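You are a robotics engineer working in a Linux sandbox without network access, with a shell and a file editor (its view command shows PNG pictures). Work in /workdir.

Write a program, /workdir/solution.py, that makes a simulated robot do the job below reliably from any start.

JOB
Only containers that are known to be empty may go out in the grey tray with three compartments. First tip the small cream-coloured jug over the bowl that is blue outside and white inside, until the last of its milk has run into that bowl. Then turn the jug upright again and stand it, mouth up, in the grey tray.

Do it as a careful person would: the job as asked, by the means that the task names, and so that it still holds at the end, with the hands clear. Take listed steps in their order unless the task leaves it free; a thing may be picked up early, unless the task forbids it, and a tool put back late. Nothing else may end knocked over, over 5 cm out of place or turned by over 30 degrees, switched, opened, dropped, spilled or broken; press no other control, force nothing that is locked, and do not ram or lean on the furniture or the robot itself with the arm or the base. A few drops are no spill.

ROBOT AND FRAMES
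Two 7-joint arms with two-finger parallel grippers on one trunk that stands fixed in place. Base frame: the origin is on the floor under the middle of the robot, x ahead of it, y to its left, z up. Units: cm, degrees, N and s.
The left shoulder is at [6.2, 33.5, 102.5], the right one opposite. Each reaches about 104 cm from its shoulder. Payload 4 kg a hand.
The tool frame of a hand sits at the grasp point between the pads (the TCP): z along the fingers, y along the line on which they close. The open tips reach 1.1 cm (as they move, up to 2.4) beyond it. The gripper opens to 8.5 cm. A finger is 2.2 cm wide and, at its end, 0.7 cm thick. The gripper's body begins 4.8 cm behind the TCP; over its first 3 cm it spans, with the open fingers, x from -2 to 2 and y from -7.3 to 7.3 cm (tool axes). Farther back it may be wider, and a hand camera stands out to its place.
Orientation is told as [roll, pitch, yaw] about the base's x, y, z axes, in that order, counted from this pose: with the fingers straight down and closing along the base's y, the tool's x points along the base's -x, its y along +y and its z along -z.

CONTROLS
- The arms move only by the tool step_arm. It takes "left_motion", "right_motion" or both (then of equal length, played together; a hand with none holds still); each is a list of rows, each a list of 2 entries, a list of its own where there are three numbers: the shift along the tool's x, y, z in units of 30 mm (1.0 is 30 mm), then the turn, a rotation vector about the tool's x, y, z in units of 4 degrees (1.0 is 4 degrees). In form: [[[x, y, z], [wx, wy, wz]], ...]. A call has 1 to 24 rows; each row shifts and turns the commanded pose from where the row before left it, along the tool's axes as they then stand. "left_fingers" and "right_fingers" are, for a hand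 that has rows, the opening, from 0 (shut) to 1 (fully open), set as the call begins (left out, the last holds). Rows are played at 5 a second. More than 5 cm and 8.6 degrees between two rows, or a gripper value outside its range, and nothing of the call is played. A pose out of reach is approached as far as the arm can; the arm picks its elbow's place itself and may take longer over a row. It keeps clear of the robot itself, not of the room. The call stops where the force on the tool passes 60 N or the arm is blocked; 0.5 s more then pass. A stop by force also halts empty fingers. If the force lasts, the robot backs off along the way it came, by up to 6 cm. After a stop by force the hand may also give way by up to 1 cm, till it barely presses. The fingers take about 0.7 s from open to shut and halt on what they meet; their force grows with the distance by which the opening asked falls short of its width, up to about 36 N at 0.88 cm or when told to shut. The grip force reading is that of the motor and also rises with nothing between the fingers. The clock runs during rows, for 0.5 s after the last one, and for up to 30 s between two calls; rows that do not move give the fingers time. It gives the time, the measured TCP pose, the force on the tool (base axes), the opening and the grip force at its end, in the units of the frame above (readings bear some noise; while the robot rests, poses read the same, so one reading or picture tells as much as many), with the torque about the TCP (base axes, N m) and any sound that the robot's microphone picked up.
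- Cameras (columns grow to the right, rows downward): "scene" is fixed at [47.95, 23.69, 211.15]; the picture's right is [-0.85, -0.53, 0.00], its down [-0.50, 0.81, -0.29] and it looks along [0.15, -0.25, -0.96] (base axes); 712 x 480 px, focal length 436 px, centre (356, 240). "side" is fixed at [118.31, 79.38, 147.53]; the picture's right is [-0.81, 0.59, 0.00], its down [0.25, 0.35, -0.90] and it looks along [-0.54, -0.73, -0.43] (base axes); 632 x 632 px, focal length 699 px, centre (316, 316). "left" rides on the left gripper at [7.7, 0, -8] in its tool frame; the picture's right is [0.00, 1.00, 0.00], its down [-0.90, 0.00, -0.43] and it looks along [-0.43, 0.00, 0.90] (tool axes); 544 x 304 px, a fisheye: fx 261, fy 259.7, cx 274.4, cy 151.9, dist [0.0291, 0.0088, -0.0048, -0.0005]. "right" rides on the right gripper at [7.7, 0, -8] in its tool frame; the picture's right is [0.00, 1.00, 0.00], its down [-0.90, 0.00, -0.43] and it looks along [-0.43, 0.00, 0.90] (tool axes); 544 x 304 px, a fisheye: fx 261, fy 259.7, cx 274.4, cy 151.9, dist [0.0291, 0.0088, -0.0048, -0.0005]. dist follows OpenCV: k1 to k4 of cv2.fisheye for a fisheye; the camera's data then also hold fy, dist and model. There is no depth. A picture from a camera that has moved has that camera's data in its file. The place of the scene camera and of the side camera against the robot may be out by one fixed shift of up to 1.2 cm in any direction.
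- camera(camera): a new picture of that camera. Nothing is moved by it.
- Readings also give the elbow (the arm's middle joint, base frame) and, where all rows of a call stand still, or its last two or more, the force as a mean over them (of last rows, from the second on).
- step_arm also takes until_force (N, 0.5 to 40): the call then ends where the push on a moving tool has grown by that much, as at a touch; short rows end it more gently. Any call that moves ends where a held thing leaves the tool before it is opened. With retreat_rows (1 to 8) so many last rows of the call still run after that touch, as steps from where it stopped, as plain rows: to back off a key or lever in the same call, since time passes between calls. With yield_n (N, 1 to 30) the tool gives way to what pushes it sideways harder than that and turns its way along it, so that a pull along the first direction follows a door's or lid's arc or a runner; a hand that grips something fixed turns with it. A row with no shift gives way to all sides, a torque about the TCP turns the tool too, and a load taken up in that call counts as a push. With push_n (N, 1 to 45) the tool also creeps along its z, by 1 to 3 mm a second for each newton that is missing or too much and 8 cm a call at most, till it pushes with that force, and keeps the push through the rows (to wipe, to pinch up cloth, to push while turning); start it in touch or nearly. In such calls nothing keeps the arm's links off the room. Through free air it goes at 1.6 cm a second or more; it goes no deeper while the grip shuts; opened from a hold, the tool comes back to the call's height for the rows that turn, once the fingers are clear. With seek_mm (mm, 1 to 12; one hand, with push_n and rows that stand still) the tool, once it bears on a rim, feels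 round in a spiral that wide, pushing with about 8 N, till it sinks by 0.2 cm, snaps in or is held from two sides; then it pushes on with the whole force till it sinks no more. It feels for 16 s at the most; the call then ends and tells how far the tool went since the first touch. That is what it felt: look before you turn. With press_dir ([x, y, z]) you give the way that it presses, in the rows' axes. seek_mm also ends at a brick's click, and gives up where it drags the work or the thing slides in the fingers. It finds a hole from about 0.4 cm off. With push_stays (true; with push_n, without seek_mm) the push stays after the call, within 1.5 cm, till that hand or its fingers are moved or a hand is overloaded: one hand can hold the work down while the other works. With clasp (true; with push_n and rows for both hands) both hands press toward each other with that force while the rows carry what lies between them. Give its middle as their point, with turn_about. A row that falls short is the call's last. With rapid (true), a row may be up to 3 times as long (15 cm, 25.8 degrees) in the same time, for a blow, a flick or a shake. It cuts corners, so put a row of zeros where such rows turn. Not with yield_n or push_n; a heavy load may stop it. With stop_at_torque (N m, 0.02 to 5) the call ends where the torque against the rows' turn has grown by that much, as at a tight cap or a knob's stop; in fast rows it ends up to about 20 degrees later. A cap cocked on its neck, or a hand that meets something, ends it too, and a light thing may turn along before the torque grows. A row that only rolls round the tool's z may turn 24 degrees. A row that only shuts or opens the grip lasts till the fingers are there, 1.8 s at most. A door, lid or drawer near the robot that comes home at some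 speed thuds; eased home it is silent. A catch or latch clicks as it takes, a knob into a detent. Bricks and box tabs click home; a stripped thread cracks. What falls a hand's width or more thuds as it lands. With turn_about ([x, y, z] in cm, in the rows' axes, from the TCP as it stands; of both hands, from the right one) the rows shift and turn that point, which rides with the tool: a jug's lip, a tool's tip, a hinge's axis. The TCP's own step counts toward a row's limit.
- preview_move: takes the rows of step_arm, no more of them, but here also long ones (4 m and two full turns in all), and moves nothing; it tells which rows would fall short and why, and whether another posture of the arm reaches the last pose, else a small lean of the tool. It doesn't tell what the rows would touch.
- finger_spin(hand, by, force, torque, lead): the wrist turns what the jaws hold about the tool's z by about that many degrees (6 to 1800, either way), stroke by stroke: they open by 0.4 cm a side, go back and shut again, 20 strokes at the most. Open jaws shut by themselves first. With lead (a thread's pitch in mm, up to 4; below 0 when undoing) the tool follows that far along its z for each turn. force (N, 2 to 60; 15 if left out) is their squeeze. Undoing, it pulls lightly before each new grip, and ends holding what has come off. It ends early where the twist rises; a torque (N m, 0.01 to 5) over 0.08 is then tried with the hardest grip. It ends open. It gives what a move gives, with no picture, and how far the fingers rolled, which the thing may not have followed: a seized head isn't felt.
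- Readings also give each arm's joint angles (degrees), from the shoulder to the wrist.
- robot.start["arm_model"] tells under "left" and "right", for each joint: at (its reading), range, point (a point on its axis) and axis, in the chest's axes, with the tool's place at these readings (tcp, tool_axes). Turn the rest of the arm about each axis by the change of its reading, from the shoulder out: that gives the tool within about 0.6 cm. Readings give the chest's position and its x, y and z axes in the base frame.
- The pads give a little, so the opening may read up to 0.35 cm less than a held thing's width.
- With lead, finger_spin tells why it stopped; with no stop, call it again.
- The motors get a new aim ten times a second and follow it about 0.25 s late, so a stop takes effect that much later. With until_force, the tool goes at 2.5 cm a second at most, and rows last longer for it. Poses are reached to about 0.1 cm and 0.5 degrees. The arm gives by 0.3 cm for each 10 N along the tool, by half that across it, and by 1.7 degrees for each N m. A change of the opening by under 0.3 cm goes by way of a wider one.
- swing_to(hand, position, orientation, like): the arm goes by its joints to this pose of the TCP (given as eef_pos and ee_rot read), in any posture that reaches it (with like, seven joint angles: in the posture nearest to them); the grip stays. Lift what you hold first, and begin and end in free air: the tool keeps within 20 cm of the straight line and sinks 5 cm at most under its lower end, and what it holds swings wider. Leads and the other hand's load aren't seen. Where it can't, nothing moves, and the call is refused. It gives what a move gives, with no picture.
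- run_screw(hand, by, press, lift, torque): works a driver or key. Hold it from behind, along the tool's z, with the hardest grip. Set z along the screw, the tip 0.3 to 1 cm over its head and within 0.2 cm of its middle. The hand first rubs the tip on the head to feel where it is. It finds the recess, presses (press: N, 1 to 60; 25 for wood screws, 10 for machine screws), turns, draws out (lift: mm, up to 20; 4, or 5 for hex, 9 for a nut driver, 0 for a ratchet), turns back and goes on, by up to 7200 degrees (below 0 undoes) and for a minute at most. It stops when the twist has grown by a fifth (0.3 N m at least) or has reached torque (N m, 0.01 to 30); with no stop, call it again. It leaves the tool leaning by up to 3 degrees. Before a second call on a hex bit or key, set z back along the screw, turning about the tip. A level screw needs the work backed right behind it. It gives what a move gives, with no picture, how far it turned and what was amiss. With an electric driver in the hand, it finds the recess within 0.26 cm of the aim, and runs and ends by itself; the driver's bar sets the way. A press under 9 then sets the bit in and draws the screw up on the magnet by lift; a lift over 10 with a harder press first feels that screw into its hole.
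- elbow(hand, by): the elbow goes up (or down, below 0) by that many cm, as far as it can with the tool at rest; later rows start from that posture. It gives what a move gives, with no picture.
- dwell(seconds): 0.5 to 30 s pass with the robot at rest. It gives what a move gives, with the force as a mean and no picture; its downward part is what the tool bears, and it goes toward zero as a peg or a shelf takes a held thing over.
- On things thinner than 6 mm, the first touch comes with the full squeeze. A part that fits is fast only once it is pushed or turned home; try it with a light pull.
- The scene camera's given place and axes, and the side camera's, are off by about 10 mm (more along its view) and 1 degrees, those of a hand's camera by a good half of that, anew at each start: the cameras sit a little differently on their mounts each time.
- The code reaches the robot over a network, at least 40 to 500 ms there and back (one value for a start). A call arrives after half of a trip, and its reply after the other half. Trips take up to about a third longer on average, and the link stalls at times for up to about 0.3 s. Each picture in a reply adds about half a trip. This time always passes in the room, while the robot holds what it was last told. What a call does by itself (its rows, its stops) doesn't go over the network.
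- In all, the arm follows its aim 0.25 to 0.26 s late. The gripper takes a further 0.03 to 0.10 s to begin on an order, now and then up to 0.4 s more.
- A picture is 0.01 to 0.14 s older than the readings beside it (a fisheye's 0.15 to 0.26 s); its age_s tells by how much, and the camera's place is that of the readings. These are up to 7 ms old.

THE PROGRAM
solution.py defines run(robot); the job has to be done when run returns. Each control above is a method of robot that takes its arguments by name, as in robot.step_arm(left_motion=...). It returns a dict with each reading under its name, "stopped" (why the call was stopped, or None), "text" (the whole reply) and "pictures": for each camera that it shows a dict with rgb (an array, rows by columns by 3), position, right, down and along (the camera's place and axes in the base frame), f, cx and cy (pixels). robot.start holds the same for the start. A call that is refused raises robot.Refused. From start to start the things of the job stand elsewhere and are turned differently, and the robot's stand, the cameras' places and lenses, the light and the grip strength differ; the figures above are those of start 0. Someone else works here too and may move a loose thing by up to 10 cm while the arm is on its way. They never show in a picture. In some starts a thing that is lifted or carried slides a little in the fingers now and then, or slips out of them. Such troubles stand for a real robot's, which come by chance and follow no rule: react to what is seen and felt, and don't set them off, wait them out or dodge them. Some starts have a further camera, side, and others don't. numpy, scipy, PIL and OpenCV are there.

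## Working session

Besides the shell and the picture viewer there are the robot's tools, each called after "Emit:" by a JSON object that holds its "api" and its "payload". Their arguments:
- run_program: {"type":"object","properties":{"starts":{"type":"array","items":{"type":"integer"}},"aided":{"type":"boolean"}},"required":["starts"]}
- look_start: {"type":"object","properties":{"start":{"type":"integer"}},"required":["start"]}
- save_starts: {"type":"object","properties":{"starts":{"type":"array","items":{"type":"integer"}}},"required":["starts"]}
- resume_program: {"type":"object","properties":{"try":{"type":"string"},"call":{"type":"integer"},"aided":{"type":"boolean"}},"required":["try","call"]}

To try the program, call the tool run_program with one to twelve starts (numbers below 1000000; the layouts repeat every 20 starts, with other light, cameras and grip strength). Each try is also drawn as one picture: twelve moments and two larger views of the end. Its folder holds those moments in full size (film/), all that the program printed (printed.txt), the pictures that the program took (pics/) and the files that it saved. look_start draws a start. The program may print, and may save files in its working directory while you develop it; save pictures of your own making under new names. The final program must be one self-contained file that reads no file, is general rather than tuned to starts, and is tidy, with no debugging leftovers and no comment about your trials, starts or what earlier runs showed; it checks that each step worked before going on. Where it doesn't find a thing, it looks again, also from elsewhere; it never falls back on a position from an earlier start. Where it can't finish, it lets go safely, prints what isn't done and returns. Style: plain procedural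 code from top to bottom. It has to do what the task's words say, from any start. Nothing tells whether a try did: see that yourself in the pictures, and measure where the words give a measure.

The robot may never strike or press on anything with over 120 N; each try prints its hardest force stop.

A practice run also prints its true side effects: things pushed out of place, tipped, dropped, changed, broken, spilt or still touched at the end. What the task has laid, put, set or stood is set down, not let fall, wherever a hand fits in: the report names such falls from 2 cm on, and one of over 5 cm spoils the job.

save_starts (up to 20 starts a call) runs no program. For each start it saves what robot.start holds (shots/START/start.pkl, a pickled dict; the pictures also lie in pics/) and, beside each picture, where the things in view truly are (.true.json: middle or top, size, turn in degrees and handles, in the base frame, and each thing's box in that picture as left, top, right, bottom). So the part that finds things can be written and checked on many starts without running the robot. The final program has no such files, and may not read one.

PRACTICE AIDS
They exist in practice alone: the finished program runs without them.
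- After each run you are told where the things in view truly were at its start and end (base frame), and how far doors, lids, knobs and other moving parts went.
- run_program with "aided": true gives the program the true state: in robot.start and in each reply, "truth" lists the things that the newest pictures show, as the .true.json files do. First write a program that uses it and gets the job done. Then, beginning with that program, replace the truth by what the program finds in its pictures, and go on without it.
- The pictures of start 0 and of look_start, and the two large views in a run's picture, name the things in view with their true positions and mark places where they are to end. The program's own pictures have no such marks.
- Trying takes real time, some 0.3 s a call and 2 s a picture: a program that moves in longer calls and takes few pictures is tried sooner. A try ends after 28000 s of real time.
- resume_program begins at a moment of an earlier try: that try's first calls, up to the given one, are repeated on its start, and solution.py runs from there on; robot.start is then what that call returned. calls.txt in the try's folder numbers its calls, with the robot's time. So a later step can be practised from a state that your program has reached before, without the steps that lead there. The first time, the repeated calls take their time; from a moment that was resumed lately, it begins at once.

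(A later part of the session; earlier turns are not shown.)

```bash
cd /workdir; cat dev/p0_head.py; cat dev/p2_move.py
```

```text
"""Empty the milk jug into the blue and white bowl, then stand it in the grey tray.

The right hand takes the jug from the side, with one finger through the handle and the other under the spout,
so that a roll of the wrist pours. Things are found by fitting their outlines in the pictures of that hand's camera.
Lengths are in cm and angles in degrees, in the base frame unless a name says otherwise.
A pose is a pair (position, axes). A thing's frame is under the middle of its foot; the jug's x points to its handle.
"""
import cv2
import numpy as np
from scipy import ndimage
from scipy.interpolate import CubicSpline
from scipy.spatial import KDTree
from scipy.spatial.transform import Rotation, Slerp

UP = np.array([0.0, 0.0, 1.0])
FINGERS_DOWN = np.diag([-1.0, 1.0, -1.0])
STILL = [[0.0, 0.0, 0.0], [0.0, 0.0, 0.0]]

# The counter and the things of the job. Walls and the handle are given as (radius, height).
COUNTER, COUNTER_FRONT, FREE_X = 91.0, 62.0, (73.0, 89.0)
JUG_WALL = [(2.75, 0.15), (3.03, 1.0), (3.54, 2.5), (3.74, 4.0), (3.46, 5.5), (3.17, 7.0), (3.06, 8.3), (3.12, 9.6)]
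JUG_HANDLE = [(3.11, 7.77), (4.8, 8.78), (6.66, 7.89), (7.19, 6.49), (6.25, 4.4), (4.84, 3.1), (3.56, 2.3)]
JUG_HEIGHT, JUG_NECK = 10.03, 8.6
SPOUT_TIP = np.array([-3.9, 0.0, JUG_HEIGHT])
LOOP_RADIUS, LOOP_HEIGHT = 4.0, 6.2
BOWL_WALL = [(3.4, 0.05), (4.02, 0.8), (4.75, 1.6), (6.03, 3.0), (7.07, 5.0), (7.45, 6.6)]
BOWL_RADIUS, BOWL_HEIGHT = 7.45, 6.8
TRAY_LENGTH, TRAY_WIDTH, TRAY_HEIGHT, TRAY_FLOOR = 47.0, 23.6, 4.2, 0.4
DIVIDERS, COMPARTMENTS = (-7.8, 7.8), (-15.6, 0.0, 15.6)

# The arm: the wrist lies this far behind the TCP and works within this span from the shoulder.
HAND_LENGTH = 31.0
WRIST_SPAN = (31.0, 71.3)

# The way of working. Nothing runs out of the jug up to DRY_TILT, and all of it does from EMPTY_TILT on.
VANTAGES = [((47.0, -14.0, 121.0), 0.0), ((50.0, -30.0, 116.0), -25.0), ((50.0, 0.0, 116.0), 25.0),
            ((50.0, -30.0, 116.0), 15.0), ((58.0, -10.0, 128.0), -15.0)]
STAND_OFF, AWKWARD = 7.0, 40.0
CARRY_LEVEL = COUNTER + 11.0
DRY_TILT, EMPTY_TILT, POUR_TILT = 55.0, 120.0, 132.0
DRAIN_SECONDS = 10.0

# A map of the counter, seen from above, and the part of it that the arm can work on.
CELL = 0.5
MAP_X, MAP_Y = np.meshgrid(np.arange(45.0, 125.0, CELL), np.arange(-85.0, 75.0, CELL), indexing="ij")
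MAP_XY = np.stack([MAP_X, MAP_Y], axis=-1)
WORK_AREA = (MAP_X >= COUNTER_FRONT) & (np.hypot(MAP_X, MAP_Y) < 112.0)


# ---------------------------------------------------------------- geometry

def wrap(angle):
    return (angle + 180.0) % 360.0 - 180.0


def unit(vectors):
    return vectors / np.maximum(np.linalg.norm(vectors, axis=-1, keepdims=True), 1e-9)


def heading(angle):
    """The level unit vector (or vectors) at this azimuth."""
    angle = np.radians(angle)
    return np.stack([np.cos(angle), np.sin(angle), np.zeros_like(angle)], axis=-1)


def azimuth_of(vector):
    return np.degrees(np.arctan2(vector[..., 1], vector[..., 0]))


def angle_between(a, b):
    return np.degrees(np.arctan2(np.linalg.norm(np.cross(a, b)), a @ b))


def turn(axis, angle):
    return Rotation.from_rotvec(np.radians(angle) * unit(axis)).as_matrix()


def hand_axes(azimuth, dip):
    """Tool axes with the fingers along this azimuth, dipped below level, and the camera on top."""
    z = heading(azimuth) * np.cos(np.radians(dip)) - UP * np.sin(np.radians(dip))
    y = heading(azimuth - 90.0)
    return np.stack([np.cross(y, z), y, z], axis=1)


def placed(pose, points):
    return pose[0] + points @ pose[1].T


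def compose(outer, inner):
    return placed(outer, inner[0]), outer[1] @ inner[1]


def inverse(pose):
    return -pose[1].T @ pose[0], pose[1].T


def shifted(pose, shift):
    return pose[0] + shift, pose[1]


def backed_off(pose, distance):
    return shifted(pose, -distance * pose[1][:, 2])


def turned(pose, angle):
    """The pose turned about the vertical through its own position."""
    return pose[0], turn(UP, angle) @ pose[1]


def nudged(pose, step, pivot):
    """The pose after a step (shift and rotation vector) along its own axes, turning about a point of its own."""
    axes = Rotation.from_rotvec(step[3:], degrees=True).as_matrix()
    return compose(pose, (step[:3] + pivot - axes @ pivot, axes))


def yaw_of(pose):
    return azimuth_of(pose[1][:, 0])


def standing_at(position, floor, pose):
    """An upright pose on the floor under the position, facing the same way as the pose given."""
    return np.append(position[:2], floor), turn(UP, yaw_of(pose))


def tilt_of(pose):
    return angle_between(pose[1][:, 2], UP)


def gap(a, b):
    """The level distance between two poses."""
    return np.linalg.norm((a[0] - b[0])[:2])


def twist_between(a, b):
    return np.degrees(Rotation.from_matrix(a[1].T @ b[1]).magnitude())


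# ---------------------------------------------------------------- shapes

def spline(knots, count):
    way = np.concatenate([[0.0], np.cumsum(np.linalg.norm(np.diff(knots, axis=0), axis=1))])
    return CubicSpline(way, knots)(np.linspace(0.0, way[-1], count))


def circle(radius, count):
    return radius * heading(np.linspace(0.0, 360.0, count + 1))


def rectangle(length, width, spacing):
    corners = np.array([[1, 0, 0], [1, 1, 0], [-1, 1, 0], [-1, -1, 0], [1, -1, 0], [1, 0, 0]]) * [length, width, 0] / 2
    return np.vstack([np.linspace(a, b, round(np.linalg.norm(b - a) / spacing))
                      for a, b in zip(corners, corners[1:])])


def loft(line, profile, normal=UP):
    """A grid of points: the profile (outward, along the normal) swept along a line that is square to the normal."""
    outward = unit(np.cross(np.gradient(line, axis=0), normal))
    return line[:, None] + outward[:, None] * profile[:, :1] + normal * profile[:, 1:]


def vessel(wall, height, lip):
    """The outside of a round vessel with a rounded lip."""
    radius = wall[-1][0] + 0.03
    top = (radius - lip, height - lip) + circle(lip, 12)[:7, :2]
    profile = np.vstack([(wall[0][0] - 0.2, 0.0), spline(wall, 24), top, (radius - 2.0 * lip, height - 0.6)])
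    return circle(1.0, 72)[:, None] * profile[:, :1] + UP * profile[:, 1:]


def skin(grid):
    """A grid of points with the surface's normal beside each."""
    return np.concatenate([grid, unit(np.cross(np.gradient(grid, axis=0), np.gradient(grid, axis=1)))], axis=-1)


def jug_shape():
    body = vessel(JUG_WALL, JUG_HEIGHT, 0.17)
    spout = np.exp(-(wrap(azimuth_of(body) - 180.0) / 17.6) ** 2) * np.clip((body[..., 2] - 8.0) / 2.0, 0.0, 1.0)
    body += 0.76 * spout[..., None] * unit(body * [1.0, 1.0, 0.0])
    line = np.insert(spline(JUG_HANDLE, 44), 1, 0.0, axis=1)
    handle = loft(line, circle(1.0, 12)[:, :2] * [0.44, 0.67], np.array([0.0, -1.0, 0.0]))
    return {"skins": [skin(body), skin(handle)], "wall": JUG_WALL, "rim": circle(3.0, 24)[1:] + JUG_HEIGHT * UP,
            "core": KDTree(np.vstack([line + [0.0, y, 0.0] for y in (-0.2, 0.0, 0.2)]))}


def bowl_shape():
    return {"skins": [skin(vessel(BOWL_WALL, BOWL_HEIGHT, 0.08))], "wall": BOWL_WALL,
            "rim": circle(BOWL_RADIUS - 0.1, 48)[1:] + BOWL_HEIGHT * UP}


def tray_shape():
    edge = rectangle(TRAY_LENGTH - 0.2, TRAY_WIDTH - 0.2, 1.2)
    profile = np.array([(-0.1, 0.0), (0.0, 0.0)] + [(0.1, z) for z in np.linspace(0.1, TRAY_HEIGHT - 0.1, 4)]
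                       + [(0.0, TRAY_HEIGHT), (-0.1, TRAY_HEIGHT)])
    ridge = circle(0.15, 6)[:4, :2] + [0.0, TRAY_HEIGHT - 0.15]
    dividers = [loft(np.linspace([x, -11.0, 0.0], [x, 11.0, 0.0], 20), ridge) for x in DIVIDERS]
    return {"skins": [skin(grid) for grid in [loft(edge, profile)] + dividers], "wall": [(0.0, 0.0)],
            "rim": edge[1::2] + TRAY_HEIGHT * UP}


def fingertip_shape():
    """The ends of the open fingers, in the tool frame."""
    profile = np.array([(0.05, z) for z in np.linspace(0.0, 0.97, 8)] + [(0.0, 1.02), (-0.1, 1.02)])
    tip = loft(rectangle(1.88, 0.76, 0.09), profile) + [-0.03, 4.63, 0.0]
    return {"skins": [skin(tip), skin(tip[::-1] * [1, -1, 1])], "wall": [(0.0, 0.0)]}


def box_points(low, high):
    """Points on the faces of a box, close enough together that no wall on the map slips between them."""
    axes = [np.linspace(a, b, int(np.ceil((b - a) / 1.4)) + 1) for a, b in zip(low, high)]
    points = np.stack(np.meshgrid(*axes), axis=-1).reshape(-1, 3)
    return points[(np.isclose(points, low) | np.isclose(points, high)).any(axis=1)]


def finger_boxes(opening):
    """The pads and the links of both fingers, in the tool frame."""
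    tip = np.sqrt(5.7 ** 2 - (opening / 2 - 0.55) ** 2) - 3.2
    boxes = [box_points([-1.1, opening / 2, -2.8], [1.1, opening / 2 + 0.9, tip]),
             box_points([-1.8, opening / 2, -5.0], [1.8, opening / 2 + 3.2, -2.8]),
             box_points([-1.8, 3.0, -9.5], [1.8, 5.0 + 0.28 * opening, -5.0])]
    return boxes + [box * [1, -1, 1] for box in boxes]


def hand_points(opening):
    """The outside of the hand in the tool frame: fingers, body, cameras and wrist."""
    return np.vstack(finger_boxes(opening)
                     + [circle(3.9 if z > -28.0 else 5.0, 16) + z * UP for z in np.arange(-32.0, -8.0, 1.5)]
                     + [box_points([-5.6, -1.8, -12.5], [-3.8, 1.8, -8.6]),
                        box_points([6.0, -1.8, -11.6], [9.8, 1.8, -7.6]),
                        box_points([3.5, -4.8, -16.6], [7.4, 4.8, -14.2])])


JUG, BOWL, TRAY, FINGERTIPS = jug_shape(), bowl_shape(), tray_shape(), fingertip_shape()
JUG_BODY = dict(JUG, skins=JUG["skins"][:1])
JUG_TOP = dict(JUG, skins=[JUG["skins"][0][:, 17:], JUG["skins"][1][:20]])
JUG_POINTS = np.vstack([grid[::4, ::3, :3].reshape(-1, 3) for grid in JUG["skins"]])
OPEN_HAND, SHUT_HAND = hand_points(8.5), hand_points(7.0)


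# ---------------------------------------------------------------- moving

def tool_pose(reading, hand="right"):
    axes = Rotation.from_euler("xyz", reading[hand + "_ee_rot"], degrees=True).as_matrix() @ FINGERS_DOWN
    return np.array(reading[hand + "_eef_pos"], float), axes


def rows_along(poses, pace, swivel):
    """Rows that pass through the poses at an even speed: at most pace cm and swivel degrees a row."""
    positions = np.array([pose[0] for pose in poses])
    axes = Rotation.from_matrix([pose[1] for pose in poses])
    spans = np.maximum(np.linalg.norm(np.diff(positions, axis=0), axis=1) / pace,
                       np.degrees((axes[:-1].inv() * axes[1:]).magnitude()) / swivel)
    times = np.concatenate([[0.0], np.cumsum(spans + 1e-6)])
    ticks = np.linspace(0.0, times[-1], int(np.ceil(times[-1])) + 1)
    positions = np.stack([np.interp(ticks, times, column) for column in positions.T], axis=1)
    axes = Slerp(times, axes)(ticks)
    shifts = axes[:-1].inv().apply(np.diff(positions, axis=0)) / 3.0
    turns = (axes[:-1].inv() * axes[1:]).as_rotvec(degrees=True) / 4.0
    return np.stack([shifts, turns], axis=1).tolist()


def follow(robot, job, poses, pace=3.0, swivel=6.0, **options):
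    """Move the right hand through the poses. Tells whether it came to the last one."""
    rows = rows_along([job["aim"]] + list(poses), pace, swivel)
    for first in range(0, len(rows), 24):
        job["reading"] = robot.step_arm(right_motion=rows[first:first + 24], **options)
        if job["reading"]["stopped"]:
            break
    pose = tool_pose(job["reading"])
    arrived = (not job["reading"]["stopped"] and np.linalg.norm(pose[0] - poses[-1][0]) < 0.8
               and twist_between(pose, poses[-1]) < 3.0)
    job["aim"] = poses[-1] if arrived else pose
    return arrived


def set_fingers(robot, job, opening):
    job["reading"] = robot.step_arm(right_motion=[STILL] * 3, right_fingers=opening)
    return job["reading"]["right_gripper_width"]


def swing(robot, job, pose):
    """Go through free air to the pose, with the elbow up and the wrist midway between its stops."""
    wrist = pose[0] - HAND_LENGTH * pose[1][:, 2] - job["shoulder"]
    bend = np.degrees(2.0 * np.arccos(min(np.linalg.norm(wrist) / 73.5, 1.0)))
    lean = angle_between(wrist, UP) - 0.43 * bend
    like = [azimuth_of(wrist), lean, 0.0, bend, 0.0, angle_between(pose[1][:, 2], UP) - lean - bend, 0.0]
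    orientation = Rotation.from_matrix(pose[1] @ FINGERS_DOWN).as_euler("xyz", degrees=True)
    try:
        job["reading"] = robot.swing_to(hand="right", position=pose[0].tolist(), orientation=orientation.tolist(),
                                        like=[float(angle) for angle in like])
    except robot.Refused:
        return follow(robot, job, [pose])
    job["aim"] = tool_pose(job["reading"])
    return np.linalg.norm(job["aim"][0] - pose[0]) < 2.0


def keep_elbow_up(robot, job):
    """A roll of the hand draws the elbow down; bring it back over the line from shoulder to wrist."""
    wrist = job["aim"][0] - HAND_LENGTH * job["aim"][1][:, 2] - job["shoulder"]
    elbow = np.array(job["reading"]["right_elbow"]) - job["shoulder"]
    along = wrist / np.linalg.norm(wrist)
    outward = elbow - (elbow @ along) * along
    rise = np.linalg.norm(outward) * np.hypot(along[0], along[1]) - outward[2]
    if rise > 6.0:
        job["reading"] = robot.elbow(hand="right", by=float(min(rise - 1.0, 40.0)))


def park_left_hand(robot, job):
    """Take the left hand out of the way, with its camera turned to the counter."""
    axes = turn(UP, -35.0) @ turn(heading(-90.0), 35.0) @ FINGERS_DOWN
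    rows = rows_along([tool_pose(job["reading"], "left"), (np.array([42.0, 42.0, 131.0]), axes)], 3.5, 6.0)
    job["reading"] = robot.step_arm(left_motion=rows[:24])


# ---------------------------------------------------------------- planning

def straight_azimuth(job, position):
    """The azimuth in which the right arm points at this place."""
    return azimuth_of(position - job["shoulder"])


def askew(job, pose):
    """By how much the hand points aside from the arm's own line."""
    return wrap(azimuth_of(pose[1][:, 2]) - straight_azimuth(job, pose[0]))


def in_reach(job, pose):
    wrist = pose[0] - HAND_LENGTH * pose[1][:, 2] - job["shoulder"]
    return (WRIST_SPAN[0] < np.linalg.norm(wrist) < WRIST_SPAN[1]
            and angle_between(wrist * [1, 1, 0], pose[1][:, 2] * [1, 1, 0]) < 80.0)


def on_map(grid, points):
    rows = np.clip(np.rint((points[..., 0] - MAP_X[0, 0]) / CELL).astype(int), 0, grid.shape[0] - 1)
    columns = np.clip(np.rint((points[..., 1] - MAP_Y[0, 0]) / CELL).astype(int), 0, grid.shape[1] - 1)
    return grid[rows, columns]


def height_map(job, margin):
    """How high the counter, the bowl and the tray's walls stand, each widened by the margin."""
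    heights = np.full(MAP_X.shape, COUNTER)
    along, across = np.abs((MAP_XY - job["tray"][0][:2]) @ job["tray"][1][:2, :2]).transpose(2, 0, 1)
    outside = np.maximum(along - TRAY_LENGTH / 2, across - TRAY_WIDTH / 2)
    heights[outside < 0] += TRAY_FLOOR
    walls = (np.abs(outside) < margin) | ((outside < 0) & (np.abs(along - DIVIDERS[1]) < margin))
    heights[walls] = COUNTER + TRAY_HEIGHT
    heights[np.linalg.norm(MAP_XY - job["bowl"][0][:2], axis=-1) < BOWL_RADIUS + margin] = COUNTER + BOWL_HEIGHT
    return heights


def height_maps(job):
    return [height_map(job, margin) for margin in (0.7, 1.3, 1.9, 2.5)]


def clearance(heights, points):
    """By how much the lowest of the points clears what lies under it."""
    return (points[..., 2] - on_map(heights, points)).min(axis=-1)


def grip_cost(job, maps, pose):
    """How awkward it is to bring the open hand to the pose along its fingers; infinite where it can't be done."""
    way_in = [backed_off(pose, back) for back in np.linspace(0.0, STAND_OFF, 5)]
    if abs(askew(job, pose)) > 55.0 or not (in_reach(job, way_in[0]) and in_reach(job, way_in[-1])):
        return np.inf
    swept = np.vstack([placed(step, OPEN_HAND) for step in way_in])
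    room = sum(clearance(heights, swept) > 0.6 for heights in maps)
    return 0.4 * abs(askew(job, pose)) + 6.0 * (len(maps) - room) if room > 0 else np.inf


def through_handle(jug, azimuth, dip):
    """The tool pose that has one finger in the middle of the handle's loop and the other under the spout."""
    axes = hand_axes(azimuth, dip)
    ahead = LOOP_RADIUS / np.tan(np.radians(abs(wrap(azimuth - yaw_of(jug)))))
    return jug[0] + LOOP_HEIGHT * UP + ahead * heading(azimuth) + 0.7 * axes[:, 2], axes


def out_of_handle(jug, azimuth, dip):
    """Two tool poses: the open finger centred in the handle's loop, and drawn out of it.

    The way between them is flatter than the finger, which so sinks from the top of the loop and cannot lift the jug.
    """
    centred = through_handle(jug, azimuth, max(dip, 24.0))
    return centred, shifted(backed_off(centred, 4.2), -UP)


def clear_of_handle(tool, jug):
    """Whether the handle's loop lies beyond the tips of the open fingers."""
    return placed(compose(inverse(tool), jug), np.array([LOOP_RADIUS, 0.0, LOOP_HEIGHT]))[2] > 2.3


def plan_grip(job, maps, jug):
    """The cost and the tool pose of the best grip through the handle."""
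    options = []
    for off_handle in np.outer([1, -1], np.arange(80.0, 101.0, 4.0)).ravel():
        for dip, rise, penalty in ((20.0, 0.0, 0.0), (25.0, 0.0, 7.0), (30.0, 0.0, 15.0), (20.0, 0.45, 15.0)):
            pose = shifted(through_handle(jug, yaw_of(jug) + off_handle, dip), rise * UP)
            options.append((grip_cost(job, maps, pose) + abs(abs(off_handle) - 92.0) + penalty, pose))
    return min(options, key=lambda option: option[0])


def neck_holds(job, maps, jug):
    """The tool poses in which the fingers can close on the jug's neck, from the spout's side or over the handle."""
    ways = [(off_handle, dip) for off_handle in np.arange(-45.0, 46.0, 15.0) for dip in (35.0, 25.0, 45.0)]
    ways += [(off_handle, dip) for off_handle in np.arange(150.0, 211.0, 15.0) for dip in (45.0, 52.0, 40.0)]
    holds = [(jug[0] + JUG_NECK * UP, hand_axes(yaw_of(jug) + off_handle, dip)) for off_handle, dip in ways]
    return [pose for pose in holds if grip_cost(job, maps, pose) < np.inf]


def plan_shuffle(job, maps, jug):
    """How to turn the jug by its neck, and if need be slide it, so that it can then be gripped through its handle.

    Gives the cost, the tool pose for the neck, the shift and the angle.
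    """
    holds, options = neck_holds(job, maps, jug), [(np.inf, None, None, None)]
    for shift in [np.zeros(3), *(7.0 * heading(np.array([180.0, -135.0, 135.0, -90.0, 90.0, 0.0])))]:
        if min(option[0] for option in options) < 1.5 * AWKWARD:
            break
        if shift.any() and not FREE_X[0] <= (jug[0] + shift)[0] <= FREE_X[1]:
            continue
        for angle in (0.0, *np.outer([1, -1], np.arange(20.0, 81.0, 15.0)).ravel()):
            steps = [(share * shift, share * angle) for share in np.linspace(0.2, 1.0, 5)]
            jugs = [turned(shifted(jug, step), part) for step, part in steps]
            if min(clearance(maps[0], placed(pose, JUG_POINTS)) for pose in jugs) < -0.1:
                continue
            afterwards = min(plan_grip(job, maps, jugs[-1])[0], 200.0 - abs(angle))
            for hold in holds:
                during = max(grip_cost(job, maps, turned(shifted(hold, step), part)) for step, part in steps[::2])
                options.append((afterwards + 0.7 * during, hold, shift, angle))
    return min(options, key=lambda option: option[0])


def upright_axes(job, azimuth):
    """Tool axes, pointing along this azimuth, with which the held jug is upright."""
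    axes = job["held"][1].T
    return turn(UP, azimuth - azimuth_of(axes[:, 2])) @ axes


def holding(job, point_of_jug, position, axes):
    """The tool pose with these axes that brings a point of the held jug to the position."""
    return position - axes @ placed(job["held"], point_of_jug), axes


def load_points(job):
    """The hand and the jug in it, in the tool frame."""
    return np.vstack([SHUT_HAND, placed(job["held"], JUG_POINTS)])


def aloft(job, pose):
    """The pose, raised if need be so that hand and jug pass over the things on the counter."""
    return shifted(pose, max(CARRY_LEVEL - placed(pose, load_points(job))[:, 2].min(), 0.0) * UP)


def plan_pour(job, azimuth, first, last):
    """Tool poses that tilt the jug toward its spout, with the lip low over the middle of the bowl."""
    heights, upright, poses = height_map(job, 3.0), upright_axes(job, azimuth), []
    toward = -(upright @ job["held"][1])[:, 0]
    for tilt in np.linspace(first, last, 12):
        pose = holding(job, SPOUT_TIP, job["bowl"][0] - toward, turn(np.cross(UP, toward), tilt) @ upright)
        poses.append(shifted(pose, (1.5 - clearance(heights, placed(pose, load_points(job)))) * UP))
    return poses


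def choose_pour(job):
    """The hand's azimuth for pouring, or None."""
    straight = straight_azimuth(job, job["bowl"][0])
    for off in (0.0, 12.0, -12.0, 24.0, -24.0):
        azimuth = straight + off + 8.0 * np.sign(job["held"][1][1, 0])
        if all(in_reach(job, pose) for pose in plan_pour(job, azimuth, 0.0, POUR_TILT)):
            return azimuth
    return None


def standing_pose(job, spot, azimuth, lean):
    """The tool pose in which the held jug touches down at the spot, leaning away from the hand by this angle."""
    axes = turn(heading(azimuth + 90.0), lean) @ upright_axes(job, azimuth)
    pose = holding(job, np.zeros(3), spot, axes)
    return shifted(pose, (spot[2] - placed(compose(pose, job["held"]), JUG_POINTS)[:, 2].min()) * UP)


def choose_stand(job, spots):
    """Of the (cost, spot) given, the (spot, azimuth, lean) that leaves hand and jug the most room, or None."""
    maps = height_maps(job)
    dip = tilt_of((None, upright_axes(job, 0.0))) - 90.0
    options = []
    for lean in np.unique(np.clip(20.0 - dip, 0.0, [0.0, 5.0, 10.0, 15.0])):
        for cost, spot in spots:
            for off in np.arange(-30.0, 31.0, 10.0):
                azimuth = straight_azimuth(job, spot) + off
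                pose = standing_pose(job, spot, azimuth, lean)
                if not (in_reach(job, pose) and in_reach(job, shifted(pose, 10.0 * UP))):
                    continue
                jug = compose(pose, job["held"])
                hands = [pose, *out_of_handle((spot, jug[1]), azimuth, dip)]
                hands, jug = np.vstack([placed(hand, OPEN_HAND) for hand in hands]), placed(jug, JUG_POINTS)
                room = sum(clearance(heights, hands) > 0.5 and clearance(heights, jug) > -0.1 for heights in maps)
                if room > 0:
                    options.append((cost + 0.03 * abs(off) + 0.2 * lean - 2.0 * room, (spot, azimuth, lean)))
    return min(options, key=lambda option: option[0], default=(None, None))[1]


def spots_in_tray(job):
    """Places on the floor of the three compartments, each with a cost: the middle of the tray is the cheapest."""
    spots = []
    for middle in COMPARTMENTS:
        for along in (-2.0, -1.0, 0.0, 1.0, 2.0):
            for across in (-4.0, -2.0, 0.0, 2.0, 4.0):
                spot = placed(job["tray"], np.array([middle + along, across, TRAY_FLOOR]))
                spots.append((0.1 * np.linalg.norm(spot - job["shoulder"]) + 0.15 * np.hypot(middle + along, across),
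                              spot))
    return spots


def spots_on_counter(job):
    """Places on the counter round the one where the jug was taken from, each with a cost."""
    spots = [np.array([x, y, COUNTER]) for x in np.arange(*FREE_X, 3.0) for y in np.arange(-45.0, 6.0, 3.0)]
    spots = [spot for spot in spots + [job["jug"][0]] if on_map(height_map(job, 3.0), spot) == COUNTER]
    return [(np.linalg.norm(spot - job["jug"][0]), spot) for spot in spots]
```

```bash
cd /workdir; cat dev/p1_see.py; cat dev/shadow.py; cat dev/logs.py; cat dev/build.sh; cat dev/par.py
```

```text
# ---------------------------------------------------------------- seeing

def project(view, points):
    """Pixels of the points in a fisheye picture."""
    x, y, z = np.moveaxis((points - view["position"]) @ view["axes"], -1, 0)
    radius = np.maximum(np.hypot(x, y), 1e-9)
    angle = np.arctan2(radius, z)
    scale = angle * np.polyval(np.append(view["dist"][::-1], 1.0), np.minimum(angle, 1.5) ** 2) / radius
    return np.stack([view["cx"] + view["f"] * scale * x, view["cy"] + view["fy"] * scale * y], axis=-1)


def sample(image, pixels):
    """The image's values at a list or a grid of pixels; NaN outside of it."""
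    grid = (pixels - 0.5).astype(np.float32).reshape(len(pixels), -1, 2)
    values = cv2.remap(image, grid, None, cv2.INTER_LINEAR, borderValue=(np.nan,) * 4)
    return values.reshape(pixels.shape[:-1] + image.shape[2:])


def make_view(picture, tool, camera_shift):
    """A picture with its lightness and two hues (toward red, toward yellow) and the camera's corrected place."""
    smooth = cv2.GaussianBlur(picture["rgb"].astype(np.float32), (0, 0), 0.8)
    red, green, blue = np.log(smooth + 12.0).transpose(2, 0, 1)
    return dict(picture, tool=tool, position=picture["position"] + tool[1] @ camera_shift,
                axes=np.array([picture["right"], picture["down"], picture["along"]]).T,
                colours=np.dstack([(red + green + blue) / 3.0, red - green, green - blue]))


def blanked(view, blocks):
    """The view without what lies behind these convex clouds of points, given in the tool frame."""
    mask = np.zeros(view["colours"].shape[:2], np.uint8)
    for block in blocks:
        cv2.fillConvexPoly(mask, cv2.convexHull(project(view, placed(view["tool"], block)).astype(np.int32)), 1)
    mask = cv2.dilate(mask, np.ones((9, 9), np.uint8))
    return dict(view, colours=np.where(mask[..., None] > 0, np.float32(np.nan), view["colours"]))


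def contrast(difference):
    """How strong an edge a difference of colours makes, from 0 toward 1."""
    size = np.linalg.norm(difference * np.array([1.0, 4.0, 2.5], np.float32), axis=-1)
    return size / (size + 0.2)


def outline(shape, eye):
    """Points and normals, in the shape's frame, where its surface turns away from the eye and is not hidden."""
    found = []
    for grid in shape["skins"] + [grid.transpose(1, 0, 2) for grid in shape["skins"]]:
        facing = ((grid[..., :3] - eye) * grid[..., 3:]).sum(axis=-1)
        i, j = np.nonzero(facing[:-1] * facing[1:] < 0)
        share = (facing[i, j] / (facing[i, j] - facing[i + 1, j]))[:, None]
        found.append(grid[i, j] * (1.0 - share) + grid[i + 1, j] * share)
    points, normals = np.hsplit(np.vstack(found), 2)
    rays = points[:, None] + unit(eye - points)[:, None] * np.arange(0.0, 12.0, 0.6)[:, None]
    radii, heights = np.transpose(shape["wall"])
    hidden = np.hypot(rays[..., 0], rays[..., 1]) < np.interp(rays[..., 2], heights, radii, left=0.0, right=0.0) - 0.3
    if "core" in shape:
        hidden |= np.isfinite(shape["core"].query(rays, distance_upper_bound=0.32)[0])
    return points[~hidden.any(axis=1)], normals[~hidden.any(axis=1)]


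def edges_near(view, shape, pose, reach):
    """For each outline point in sight: the point, its pixel and direction, and how far off and strong the edge is."""
    points, normals = outline(shape, placed(inverse(pose), view["position"]))
    pixels = project(view, placed(pose, points))
    across = unit(project(view, placed(pose, points + 0.01 * normals)) - pixels)
    steps = np.arange(-np.ceil(reach) - 1.0, np.ceil(reach) + 1.1, 0.5)
    colours = sample(view["colours"], pixels[:, None] + across[:, None] * steps[:, None])
    strengths, steps = contrast(colours[:, 4:] - colours[:, :-4]), steps[2:-2]
    seen = np.isfinite(strengths).all(axis=1)
    strengths = strengths[seen]
    peaks = strengths >= ndimage.maximum_filter1d(strengths, 5, axis=1)
    best = (peaks * strengths * (1.0 - 0.4 * (steps / reach) ** 2)).argmax(axis=1)
    return points[seen], pixels[seen], across[seen], steps[best], strengths[np.arange(len(best)), best]


def evidence(view, shape, pose, slack=2.0):
    """Each outline point in sight counts for the pose if an edge lies within slack pixels of it, else against it."""
    offsets, strengths = edges_near(view, shape, pose, 2.5 * slack)[3:]
    return (np.exp(-(offsets / slack) ** 2) * np.clip(4.0 * strengths - 0.8, 0.0, 1.0) - 0.35).sum()


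def pixels_per_cm(view, position):
    return view["f"] / np.linalg.norm(position - view["position"])


def fit(view, shape, pose, freedom, doubt):
    """Draw the outline onto the edges that lie within doubt cm. Freedom: the likely step along and about each axis."""
    pivot, freedom = shape["skins"][0][..., :3].mean(axis=(0, 1)), np.array(freedom, float)
    for reach in np.geomspace(np.clip(doubt * pixels_per_cm(view, placed(pose, pivot)), 3.0, 30.0), 3.0, 7):
        points, pixels, across, offsets, strengths = edges_near(view, shape, pose, reach)
        slopes = np.stack([((project(view, placed(nudged(pose, 0.01 * step, pivot), points)) - pixels) * across).sum(1)
                           for step in np.diag(freedom)], axis=1) / 0.01
        step = np.zeros(6)
        for scale in (1.0, 0.4, 0.2):
            weights = strengths ** 2 / (reach * (1.0 + ((offsets - slopes @ step) / (scale * reach)) ** 2) ** 2)
            step = np.linalg.solve(slopes.T * weights @ slopes + np.eye(6), slopes.T * weights @ offsets)
        pose = nudged(pose, step * freedom, pivot)
    return evidence(view, shape, pose), pose


def likely_places(view, shape, hue_matches, yaws, near):
    """The poses on the map where the shape's rim best lies on edges and encloses the right hue."""
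    rim = shape["rim"]
    fine = ndimage.zoom(np.dstack([MAP_X, MAP_Y, np.full(MAP_X.shape, COUNTER + rim[0, 2])]), (2, 2, 1), order=1)
    plane = cv2.resize(sample(view["colours"], project(view, fine)), MAP_X.shape[::-1], interpolation=cv2.INTER_AREA)
    along_x, along_y = np.gradient(plane, axis=(0, 1))
    strengths = [contrast(2.0 * (x * along_x + y * along_y)) for x, y, _ in heading(np.arange(0.0, 180.0, 15.0))]
    layers = np.nan_to_num(np.array(strengths), nan=0.3)
    hues = np.where(np.isnan(plane[..., 0]), 0.5, hue_matches(plane)).astype(np.float32)
    scores = []
    for yaw in yaws:
        points = rim @ turn(UP, yaw).T
        bins = np.rint((azimuth_of(np.gradient(points, axis=0)) + 90.0) / 15.0).astype(int) % 12
        edge = sum(looked_up(layers[k], point) for k, point in zip(bins, points)) / len(points)
        hue = sum(looked_up(hues, share * point) for point in points[::2] for share in (0.4, 0.8)) / len(points)
        scores.append(edge * (0.3 + hue))
    best, which = np.max(scores, axis=0), np.argmax(scores, axis=0)
    best[~WORK_AREA | (np.isnan(plane[..., 0]) & (near is None))] = 0.0
    if near is not None:
        best[np.linalg.norm(MAP_XY - near[0][:2], axis=-1) > 13.0] = 0.0
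    peaks = np.argwhere((best == ndimage.maximum_filter(best, 5)) & (best > 0.0))
    peaks = sorted(peaks, key=lambda peak: -best[tuple(peak)])
    return [(np.append(MAP_XY[i, j], COUNTER), turn(UP, yaws[which[i, j]])) for i, j in peaks]


def looked_up(layer, offset):
    """For each cell of the map, the layer's value at this offset from it."""
    return np.roll(layer, np.rint(-offset[:2] / CELL).astype(int), axis=(0, 1))


def is_cream(colours):
    return (colours[..., 1] < 0.22) & (colours[..., 2] > -0.05) & (colours[..., 2] < 0.5)


def is_white(colours):
    return (colours[..., 0] > 4.0) & (colours[..., 1] + colours[..., 2] < 0.26) & ~is_blue(colours)


def is_blue(colours):
    return colours[..., 2] < -0.14


def is_grey(colours):
    return (colours[..., 0] < 5.35) & (colours[..., 1] + colours[..., 2] < 0.14) & (colours[..., 2] > -0.3)


def share_of(view, points, hue_matches):
    """The share of the points in sight that have the hue."""
    colours = sample(view["colours"], project(view, points))
    return hue_matches(colours).sum() / max(np.isfinite(colours[:, 0]).sum(), 4)


def best_of(fits, least):
    """Of the (evidence, pose) given, the best pose; None if its evidence is less than this."""
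    score, pose = max(fits, key=lambda found: found[0], default=(0.0, None))
    return pose if score >= least else None


def find_jug(view, near=None):
    """The pose of the jug where it stands upright, or None. Given its last pose, it is sought near that."""
    fits = [] if near is None else [fit(view, JUG, near, [1, 1, 0, 0, 0, 10], 0.6)]
    places = likely_places(view, JUG, is_cream, [0.0], near)[:60 if near is None else 10]
    bodies = [fit(view, JUG_BODY, place, [1, 1, 0, 0, 0, 0], 0.8) for place in places
              if share_of(view, placed(place, JUG_POINTS), is_cream) > 0.5]
    yaws = np.arange(0.0, 360.0, 6.0)
    for _, place in sorted(bodies, key=lambda found: -found[0])[:3 if near is None else 2]:
        slack = max(0.25 * pixels_per_cm(view, place[0]), 2.0)
        scores = np.array([evidence(view, JUG, turned(place, yaw), slack) for yaw in yaws])
        scores[scores < ndimage.maximum_filter1d(scores, 5, mode="wrap")] = -np.inf
        fits += [fit(view, JUG, turned(place, yaw), [1, 1, 0, 0, 0, 10], 0.6) for yaw in yaws[scores.argsort()[-3:]]]
    return best_of(fits, 70.0 if near is None else 50.0)


def find_bowl(view, near=None):
    """The pose of the bowl, or None. Unless it is sought near its last place, its blue outside must show."""
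    fits = []
    for place in likely_places(view, BOWL, is_white, [0.0], near)[:20 if near is None else 4]:
        score, pose = fit(view, BOWL, place, [1, 1, 0, 0, 0, 0], 1.0)
        side = heading(azimuth_of(view["position"] - pose[0]) + np.linspace(-40.0, 40.0, 9))
        white = share_of(view, placed(pose, BOWL["rim"] * [0.8, 0.8, 1.0]), is_white)
        blue = max(share_of(view, pose[0] + 7.2 * side + z * UP, is_blue) for z in np.arange(4.5, 7.1, 0.5))
        if white > 0.6 and (near is not None or blue > 0.4):
            fits.append((score, pose))
    return best_of(fits, 20.0 if near is None else 7.0)


def find_tray(view, near=None):
    """The pose of the tray, or None. The fit may tilt it a little, to make up for the camera's own tilt."""
    fits = []
    places = likely_places(view, TRAY, is_grey, np.arange(0.0, 180.0, 3.0), near)[:6] + ([] if near is None else [near])
    for place in places + [fit(view, TRAY, place, [1, 1, 0, 0, 0, 3], 1.5)[1] for place in places]:
        score, pose = fit(view, TRAY, place, [1, 1, 0.3, 0.4, 0.4, 3], 1.0)
        openings = [placed(pose, rectangle(10.0, 16.0, 1.5) + [x, 0.0, TRAY_HEIGHT]) for x in COMPARTMENTS]
        if all(share_of(view, opening, is_grey) > 0.33 for opening in openings):
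            fits.append((score, standing_at(pose[0], COUNTER, pose)))
    return best_of(fits, 45.0 if near is None else 30.0)


def find_released_jug(view, near):
    """The pose of the jug that stands between or just beyond the open fingers, sought about the one given; or None."""
    starts = [turned(shifted(near, shift), yaw) for shift in [np.zeros(3), *circle(0.8, 4)[1:]]
              for yaw in (0.0, 12.0, -12.0, 24.0, -24.0)]
    pose = best_of([fit(view, JUG_TOP, start, [1, 1, 0.1, 1, 1, 10], 0.7) for start in starts], 25.0)
    return None if pose is None else standing_at(placed(pose, LOOP_HEIGHT * UP), near[0][2], pose)


def find_held_jug(view, held):
    """The pose of the jug between the fingers, in the tool frame, sought about the one given; or None."""
    starts = [nudged(held, np.array([0.0, 0.0, -slide, pitch, 0.0, 0.0]), LOOP_HEIGHT * UP)
              for slide in (0.0, 0.8) for pitch in (0.0, 10.0, -10.0, 20.0, -20.0)]
    fits = [fit(view, JUG_TOP, compose(view["tool"], start), [0.3, 0.4, 0.4, 6, 4, 6], 0.9) for start in starts]
    pose = best_of(fits, 25.0)
    return None if pose is None else compose(inverse(view["tool"]), pose)


def find_camera_shift(view):
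    """How far the camera sits from its stated place, in the tool frame, as the open fingertips show; or None."""
    steps = np.linspace(-1.5, 1.5, 6)
    starts = [shifted(view["tool"], view["tool"][1] @ [x, y, z]) for x in steps for y in steps for z in (-0.8, 0.8)]
    pose = best_of([fit(view, FINGERTIPS, start, [0.5, 0.5, 0.5, 0, 0, 0], 0.7) for start in starts], 10.0)
    return None if pose is None else view["tool"][1].T @ (view["tool"][0] - pose[0])


FINDERS = {"jug": find_jug, "bowl": find_bowl, "tray": find_tray}




# ---- dev harness
import pickle,io,contextlib,time
LOG=[];NOW={}
def truth(r): return {t['name']:t for t in r['truth']}
PRIOR=[np.eye(3)]
def true_jug(t):
    c=np.array(t['centre']); hd=np.array(t['handles'][0])-c
    if t['tilt']==0:
        R=turn(UP,t['yaw']); return c-R@[2,0,5],R
    from scipy.optimize import least_squares
    best=None
    for rv in list(Rotation.random(10,random_state=1).as_rotvec())+[Rotation.from_matrix(PRIOR[0]).as_rotvec()]:
        def f(v):
            R=Rotation.from_rotvec(v).as_matrix(); x=R[:,0]
            dy=(np.arctan2(x[1],x[0])-np.radians(t['yaw'])+np.pi)%(2*np.pi)-np.pi
            ext=np.abs(R[2])@np.array(t['size'])
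            return np.r_[(R@[5.35,0,1.4]-hd)/0.07,(np.degrees(np.arccos(np.clip(R[2,2],-1,1)))-t['tilt'])/0.4,np.degrees(dy)*np.hypot(x[0],x[1])/0.4,(ext-(t['foot_top_z'][1]-t['foot_top_z'][0]))/0.1]
        s=least_squares(f,rv)
        if best is None or s.cost<best.cost: best=s
    R=Rotation.from_rotvec(best.x).as_matrix(); return c-R@[2,0,5],R
def true_things(r):
    T=truth(r); out={}
    if 'milk jug' in T: out['jug']=true_jug(T['milk jug'])
    for k,n in (('bowl','clean cereal bowl'),('tray','cutlery tray')):
        if n in T: out[k]=(np.array(T[n]['centre'][:2]+[COUNTER]),turn(UP,T[n]['yaw']))
    return out
class Proxy:
    def __init__(s,r): s.r=r; s.start=r.start; s.Refused=r.Refused
    def __getattr__(s,n):
        def call(**k):
            try: out=getattr(s.r,n)(**k)
            except s.Refused as e: print('  REFUSED',n,str(e)[:150]); raise
            if n=='camera':
                j=NOW['job']; r=j['reading']; cam=k['camera']
                if j['held'] is not None: PRIOR[0]=j['aim'][1]@j['held'][1]
                NOW['T']=T=true_things(out) if 'truth' in out else {}
                p=dict(out['pictures'][cam]); p['rgb']=cv2.imencode('.png',np.ascontiguousarray(p['rgb']))[1]
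                LOG.append(dict(tag=NOW['stack'][-1],cam=cam,pic=p,things=T,tool=tool_pose(r,cam),width=r['right_gripper_width'],t=r['time_s'],shift=j['camera_shift'],held=j['held'],job={k:j.get(k) for k in FINDERS},force=r['right_contact_force']))
                print(' %d %s t=%.0f w=%.2f g=%.0f q=%s ez=%.0f fz=%.2f'%(len(LOG)-1,cam,r['time_s'],r['right_gripper_width'],r['right_grip_force'],np.round(r['right_joint angles']).astype(int),r['right_elbow'][2],r['right_contact_force'][2]))
                for k_ in T:
                    if k_ in NOW['last'] and (k_!='jug' or not NOW.get('touched')) and gap(T[k_],NOW['last'][k_])>1.0: print('MOVED',k_,np.round(T[k_][0]-NOW['last'][k_][0],1),round(wrap(yaw_of(T[k_])-yaw_of(NOW['last'][k_]))))
                NOW['last'].update(T); NOW['touched']=r['right_gripper_width']<8
            else:
                if out.get('stopped'): print('  STOP',n,out['stopped'][:100])
                if n=='dwell' and k['seconds']>1: print('  weight',out['right_contact_force'])
            return out
        return call
def traced(name):
    f=globals()[name]
    def g(*a,**k):
        for x in a:
            if isinstance(x,dict) and 'aim' in x: NOW['job']=x
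        NOW['stack'].append(name); print('>'*(len(NOW['stack'])-1),name)
        r=f(*a,**k); NOW['stack'].pop(); print('<'*len(NOW['stack']),name,r); return r
    globals()[name]=g
for n_ in 'calibrate_camera survey seek_bowl close_in shuffle_jug take_jug aim_at_bowl pour let_go set_down'.split(): traced(n_)
best_of0=best_of
def best_of(fits,least):
    o=sorted(fits,key=lambda f:-f[0]); NOW['sc']='none' if not o else '%.0f/%.0f/%.0f'%(o[0][0],max([f[0] for f in o if gap(f[1],o[0][1])>2]+[-99]),max([f[0] for f in o if gap(f[1],o[0][1])<2 and twist_between(f[1],o[0][1])>8]+[-99]))
    return best_of0(fits,least)
def shadowed(name,key):
    f=globals()[name]
    def g(view,*a):
        p=f(view,*a); t=NOW['T'].get(key); e=''
        if name=='find_camera_shift': e=None if p is None else np.round(p,2)
        elif p is None: e='NONE'
        elif t is None: e='at %s yaw %.0f'%(np.round(p[0],1),yaw_of(p))
        elif name=='find_held_jug':
            w=compose(view['tool'],p); e='err %s %s  tilt %.0f tcp %s'%(np.round(view['tool'][1].T@(placed(w,6.2*UP)-placed(t,6.2*UP)),2),np.round(Rotation.from_matrix(t[1].T@w[1]).as_rotvec(degrees=True)).astype(int),tilt_of(t),np.round(compose(inverse(t),view['tool'])[0],1))
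        else: e='err %s %.0f'%(np.round((p[0]-t[0])[:2],2),{'jug':wrap(yaw_of(p)-yaw_of(t)),'bowl':0,'tray':wrap(2*(yaw_of(p)-yaw_of(t)))/2}[key])
        print('   ',name,NOW['sc'],e); return p
    globals()[name]=g
    if key in FINDERS and name=='find_'+key: FINDERS[key]=g
for a_ in (('find_jug','jug'),('find_bowl','bowl'),('find_tray','tray'),('find_held_jug','jug'),('find_released_jug','jug'),('find_camera_shift','')): shadowed(*a_)
follow0=follow
def follow(robot,job,poses,**k):
    ok=follow0(robot,job,poses,**k)
    if not ok: print('  SHORT',np.round(job['aim'][0]-poses[-1][0],1),round(twist_between(job['aim'],poses[-1])),np.round(job['reading']['right_joint angles']).astype(int))
    return ok
run0=run
def run(robot):
    buf=io.StringIO(); NOW.update(stack=['run'],last={},T={})
    try:
        with contextlib.redirect_stdout(buf): run0(Proxy(robot))
    finally:
        open('notes.txt','w').write(buf.getvalue()); pickle.dump(LOG,open('log.pkl','wb')); print(buf.getvalue().splitlines()[-1])
import pickle,glob,cv2,numpy as np
def entries(runs='*',tags=None,cam=None):
    for f in sorted(sum((glob.glob(f'/workdir/runs/{r}_start*/log.pkl') for r in runs.split(',')),[])):
        L=pickle.load(open(f,'rb')); touched=False
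        for i,l in enumerate(L):
            touched=touched or (i>0 and L[i-1]['tag']=='close_in' and l['tag']!='close_in')
            if not l['things']:
                l['things']=layout(int(f.split('_start')[1].split('/')[0]))
                if touched: del l['things']['jug']
            if (tags is None or l['tag'] in tags.split(',')) and (cam is None or l['cam']==cam):
                l['pic']['rgb']=cv2.imdecode(l['pic']['rgb'],1); l['name']=f.split('/')[-2].replace('_start','s')+'/%d'%i+l['tag']; l['run']=f.split('/')[-2]; yield l
def sheet(ims,cols,out='/tmp/a.png',scale=1.0,names=None):
    ims=[cv2.resize(np.ascontiguousarray(i),None,fx=scale,fy=scale,interpolation=cv2.INTER_AREA if scale<1 else cv2.INTER_CUBIC) for i in ims]
    if names:
        for i,n in zip(ims,names): cv2.putText(i,n,(3,12),0,0.4,(255,0,0),1)
    h=max(i.shape[0] for i in ims); w=max(i.shape[1] for i in ims)
    W=np.zeros((h*((len(ims)+cols-1)//cols),w*cols,3),np.uint8)
    for k,i in enumerate(ims): W[k//cols*h:k//cols*h+i.shape[0],k%cols*w:k%cols*w+i.shape[1]]=i if i.ndim==3 else i[...,None]
    cv2.imwrite(out,W[...,::-1])

import json,functools
@functools.lru_cache(None)
def _lay(s):
    T={}
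    for f in glob.glob(f'/workdir/shots/{s}/pics/*.true.json'):
        for t in json.load(open(f))['things']: T[t['name']]=t
    out={}
    for k,n in (('jug','milk jug'),('bowl','clean cereal bowl'),('tray','cutlery tray')):
        a=np.radians(T[n]['yaw']); R=np.array([[np.cos(a),-np.sin(a),0],[np.sin(a),np.cos(a),0],[0,0,1]])
        out[k]=(np.array(T[n]['centre'][:2]+[91.])-(2*R[:,0] if k=='jug' else 0),R)
    return out
def layout(s): return dict(_lay(s%20))
#!/bin/bash
cd /workdir/dev
python - "$@" <<'PY'
import sys
s='\n\n\n'.join(open(f).read().strip('\n') for f in ('p0_head.py','p1_see.py','p2_move.py','p3_main.py'))+'\n'
open('clean.py','w').write(s)
open('../solution.py','w').write(s+''.join(open(f).read() for f in sys.argv[1:]))
PY
python lint.py clean.py
SEED=3; TRIALS=15; SHIFT=[0.245,-0.04,-1.07]
```

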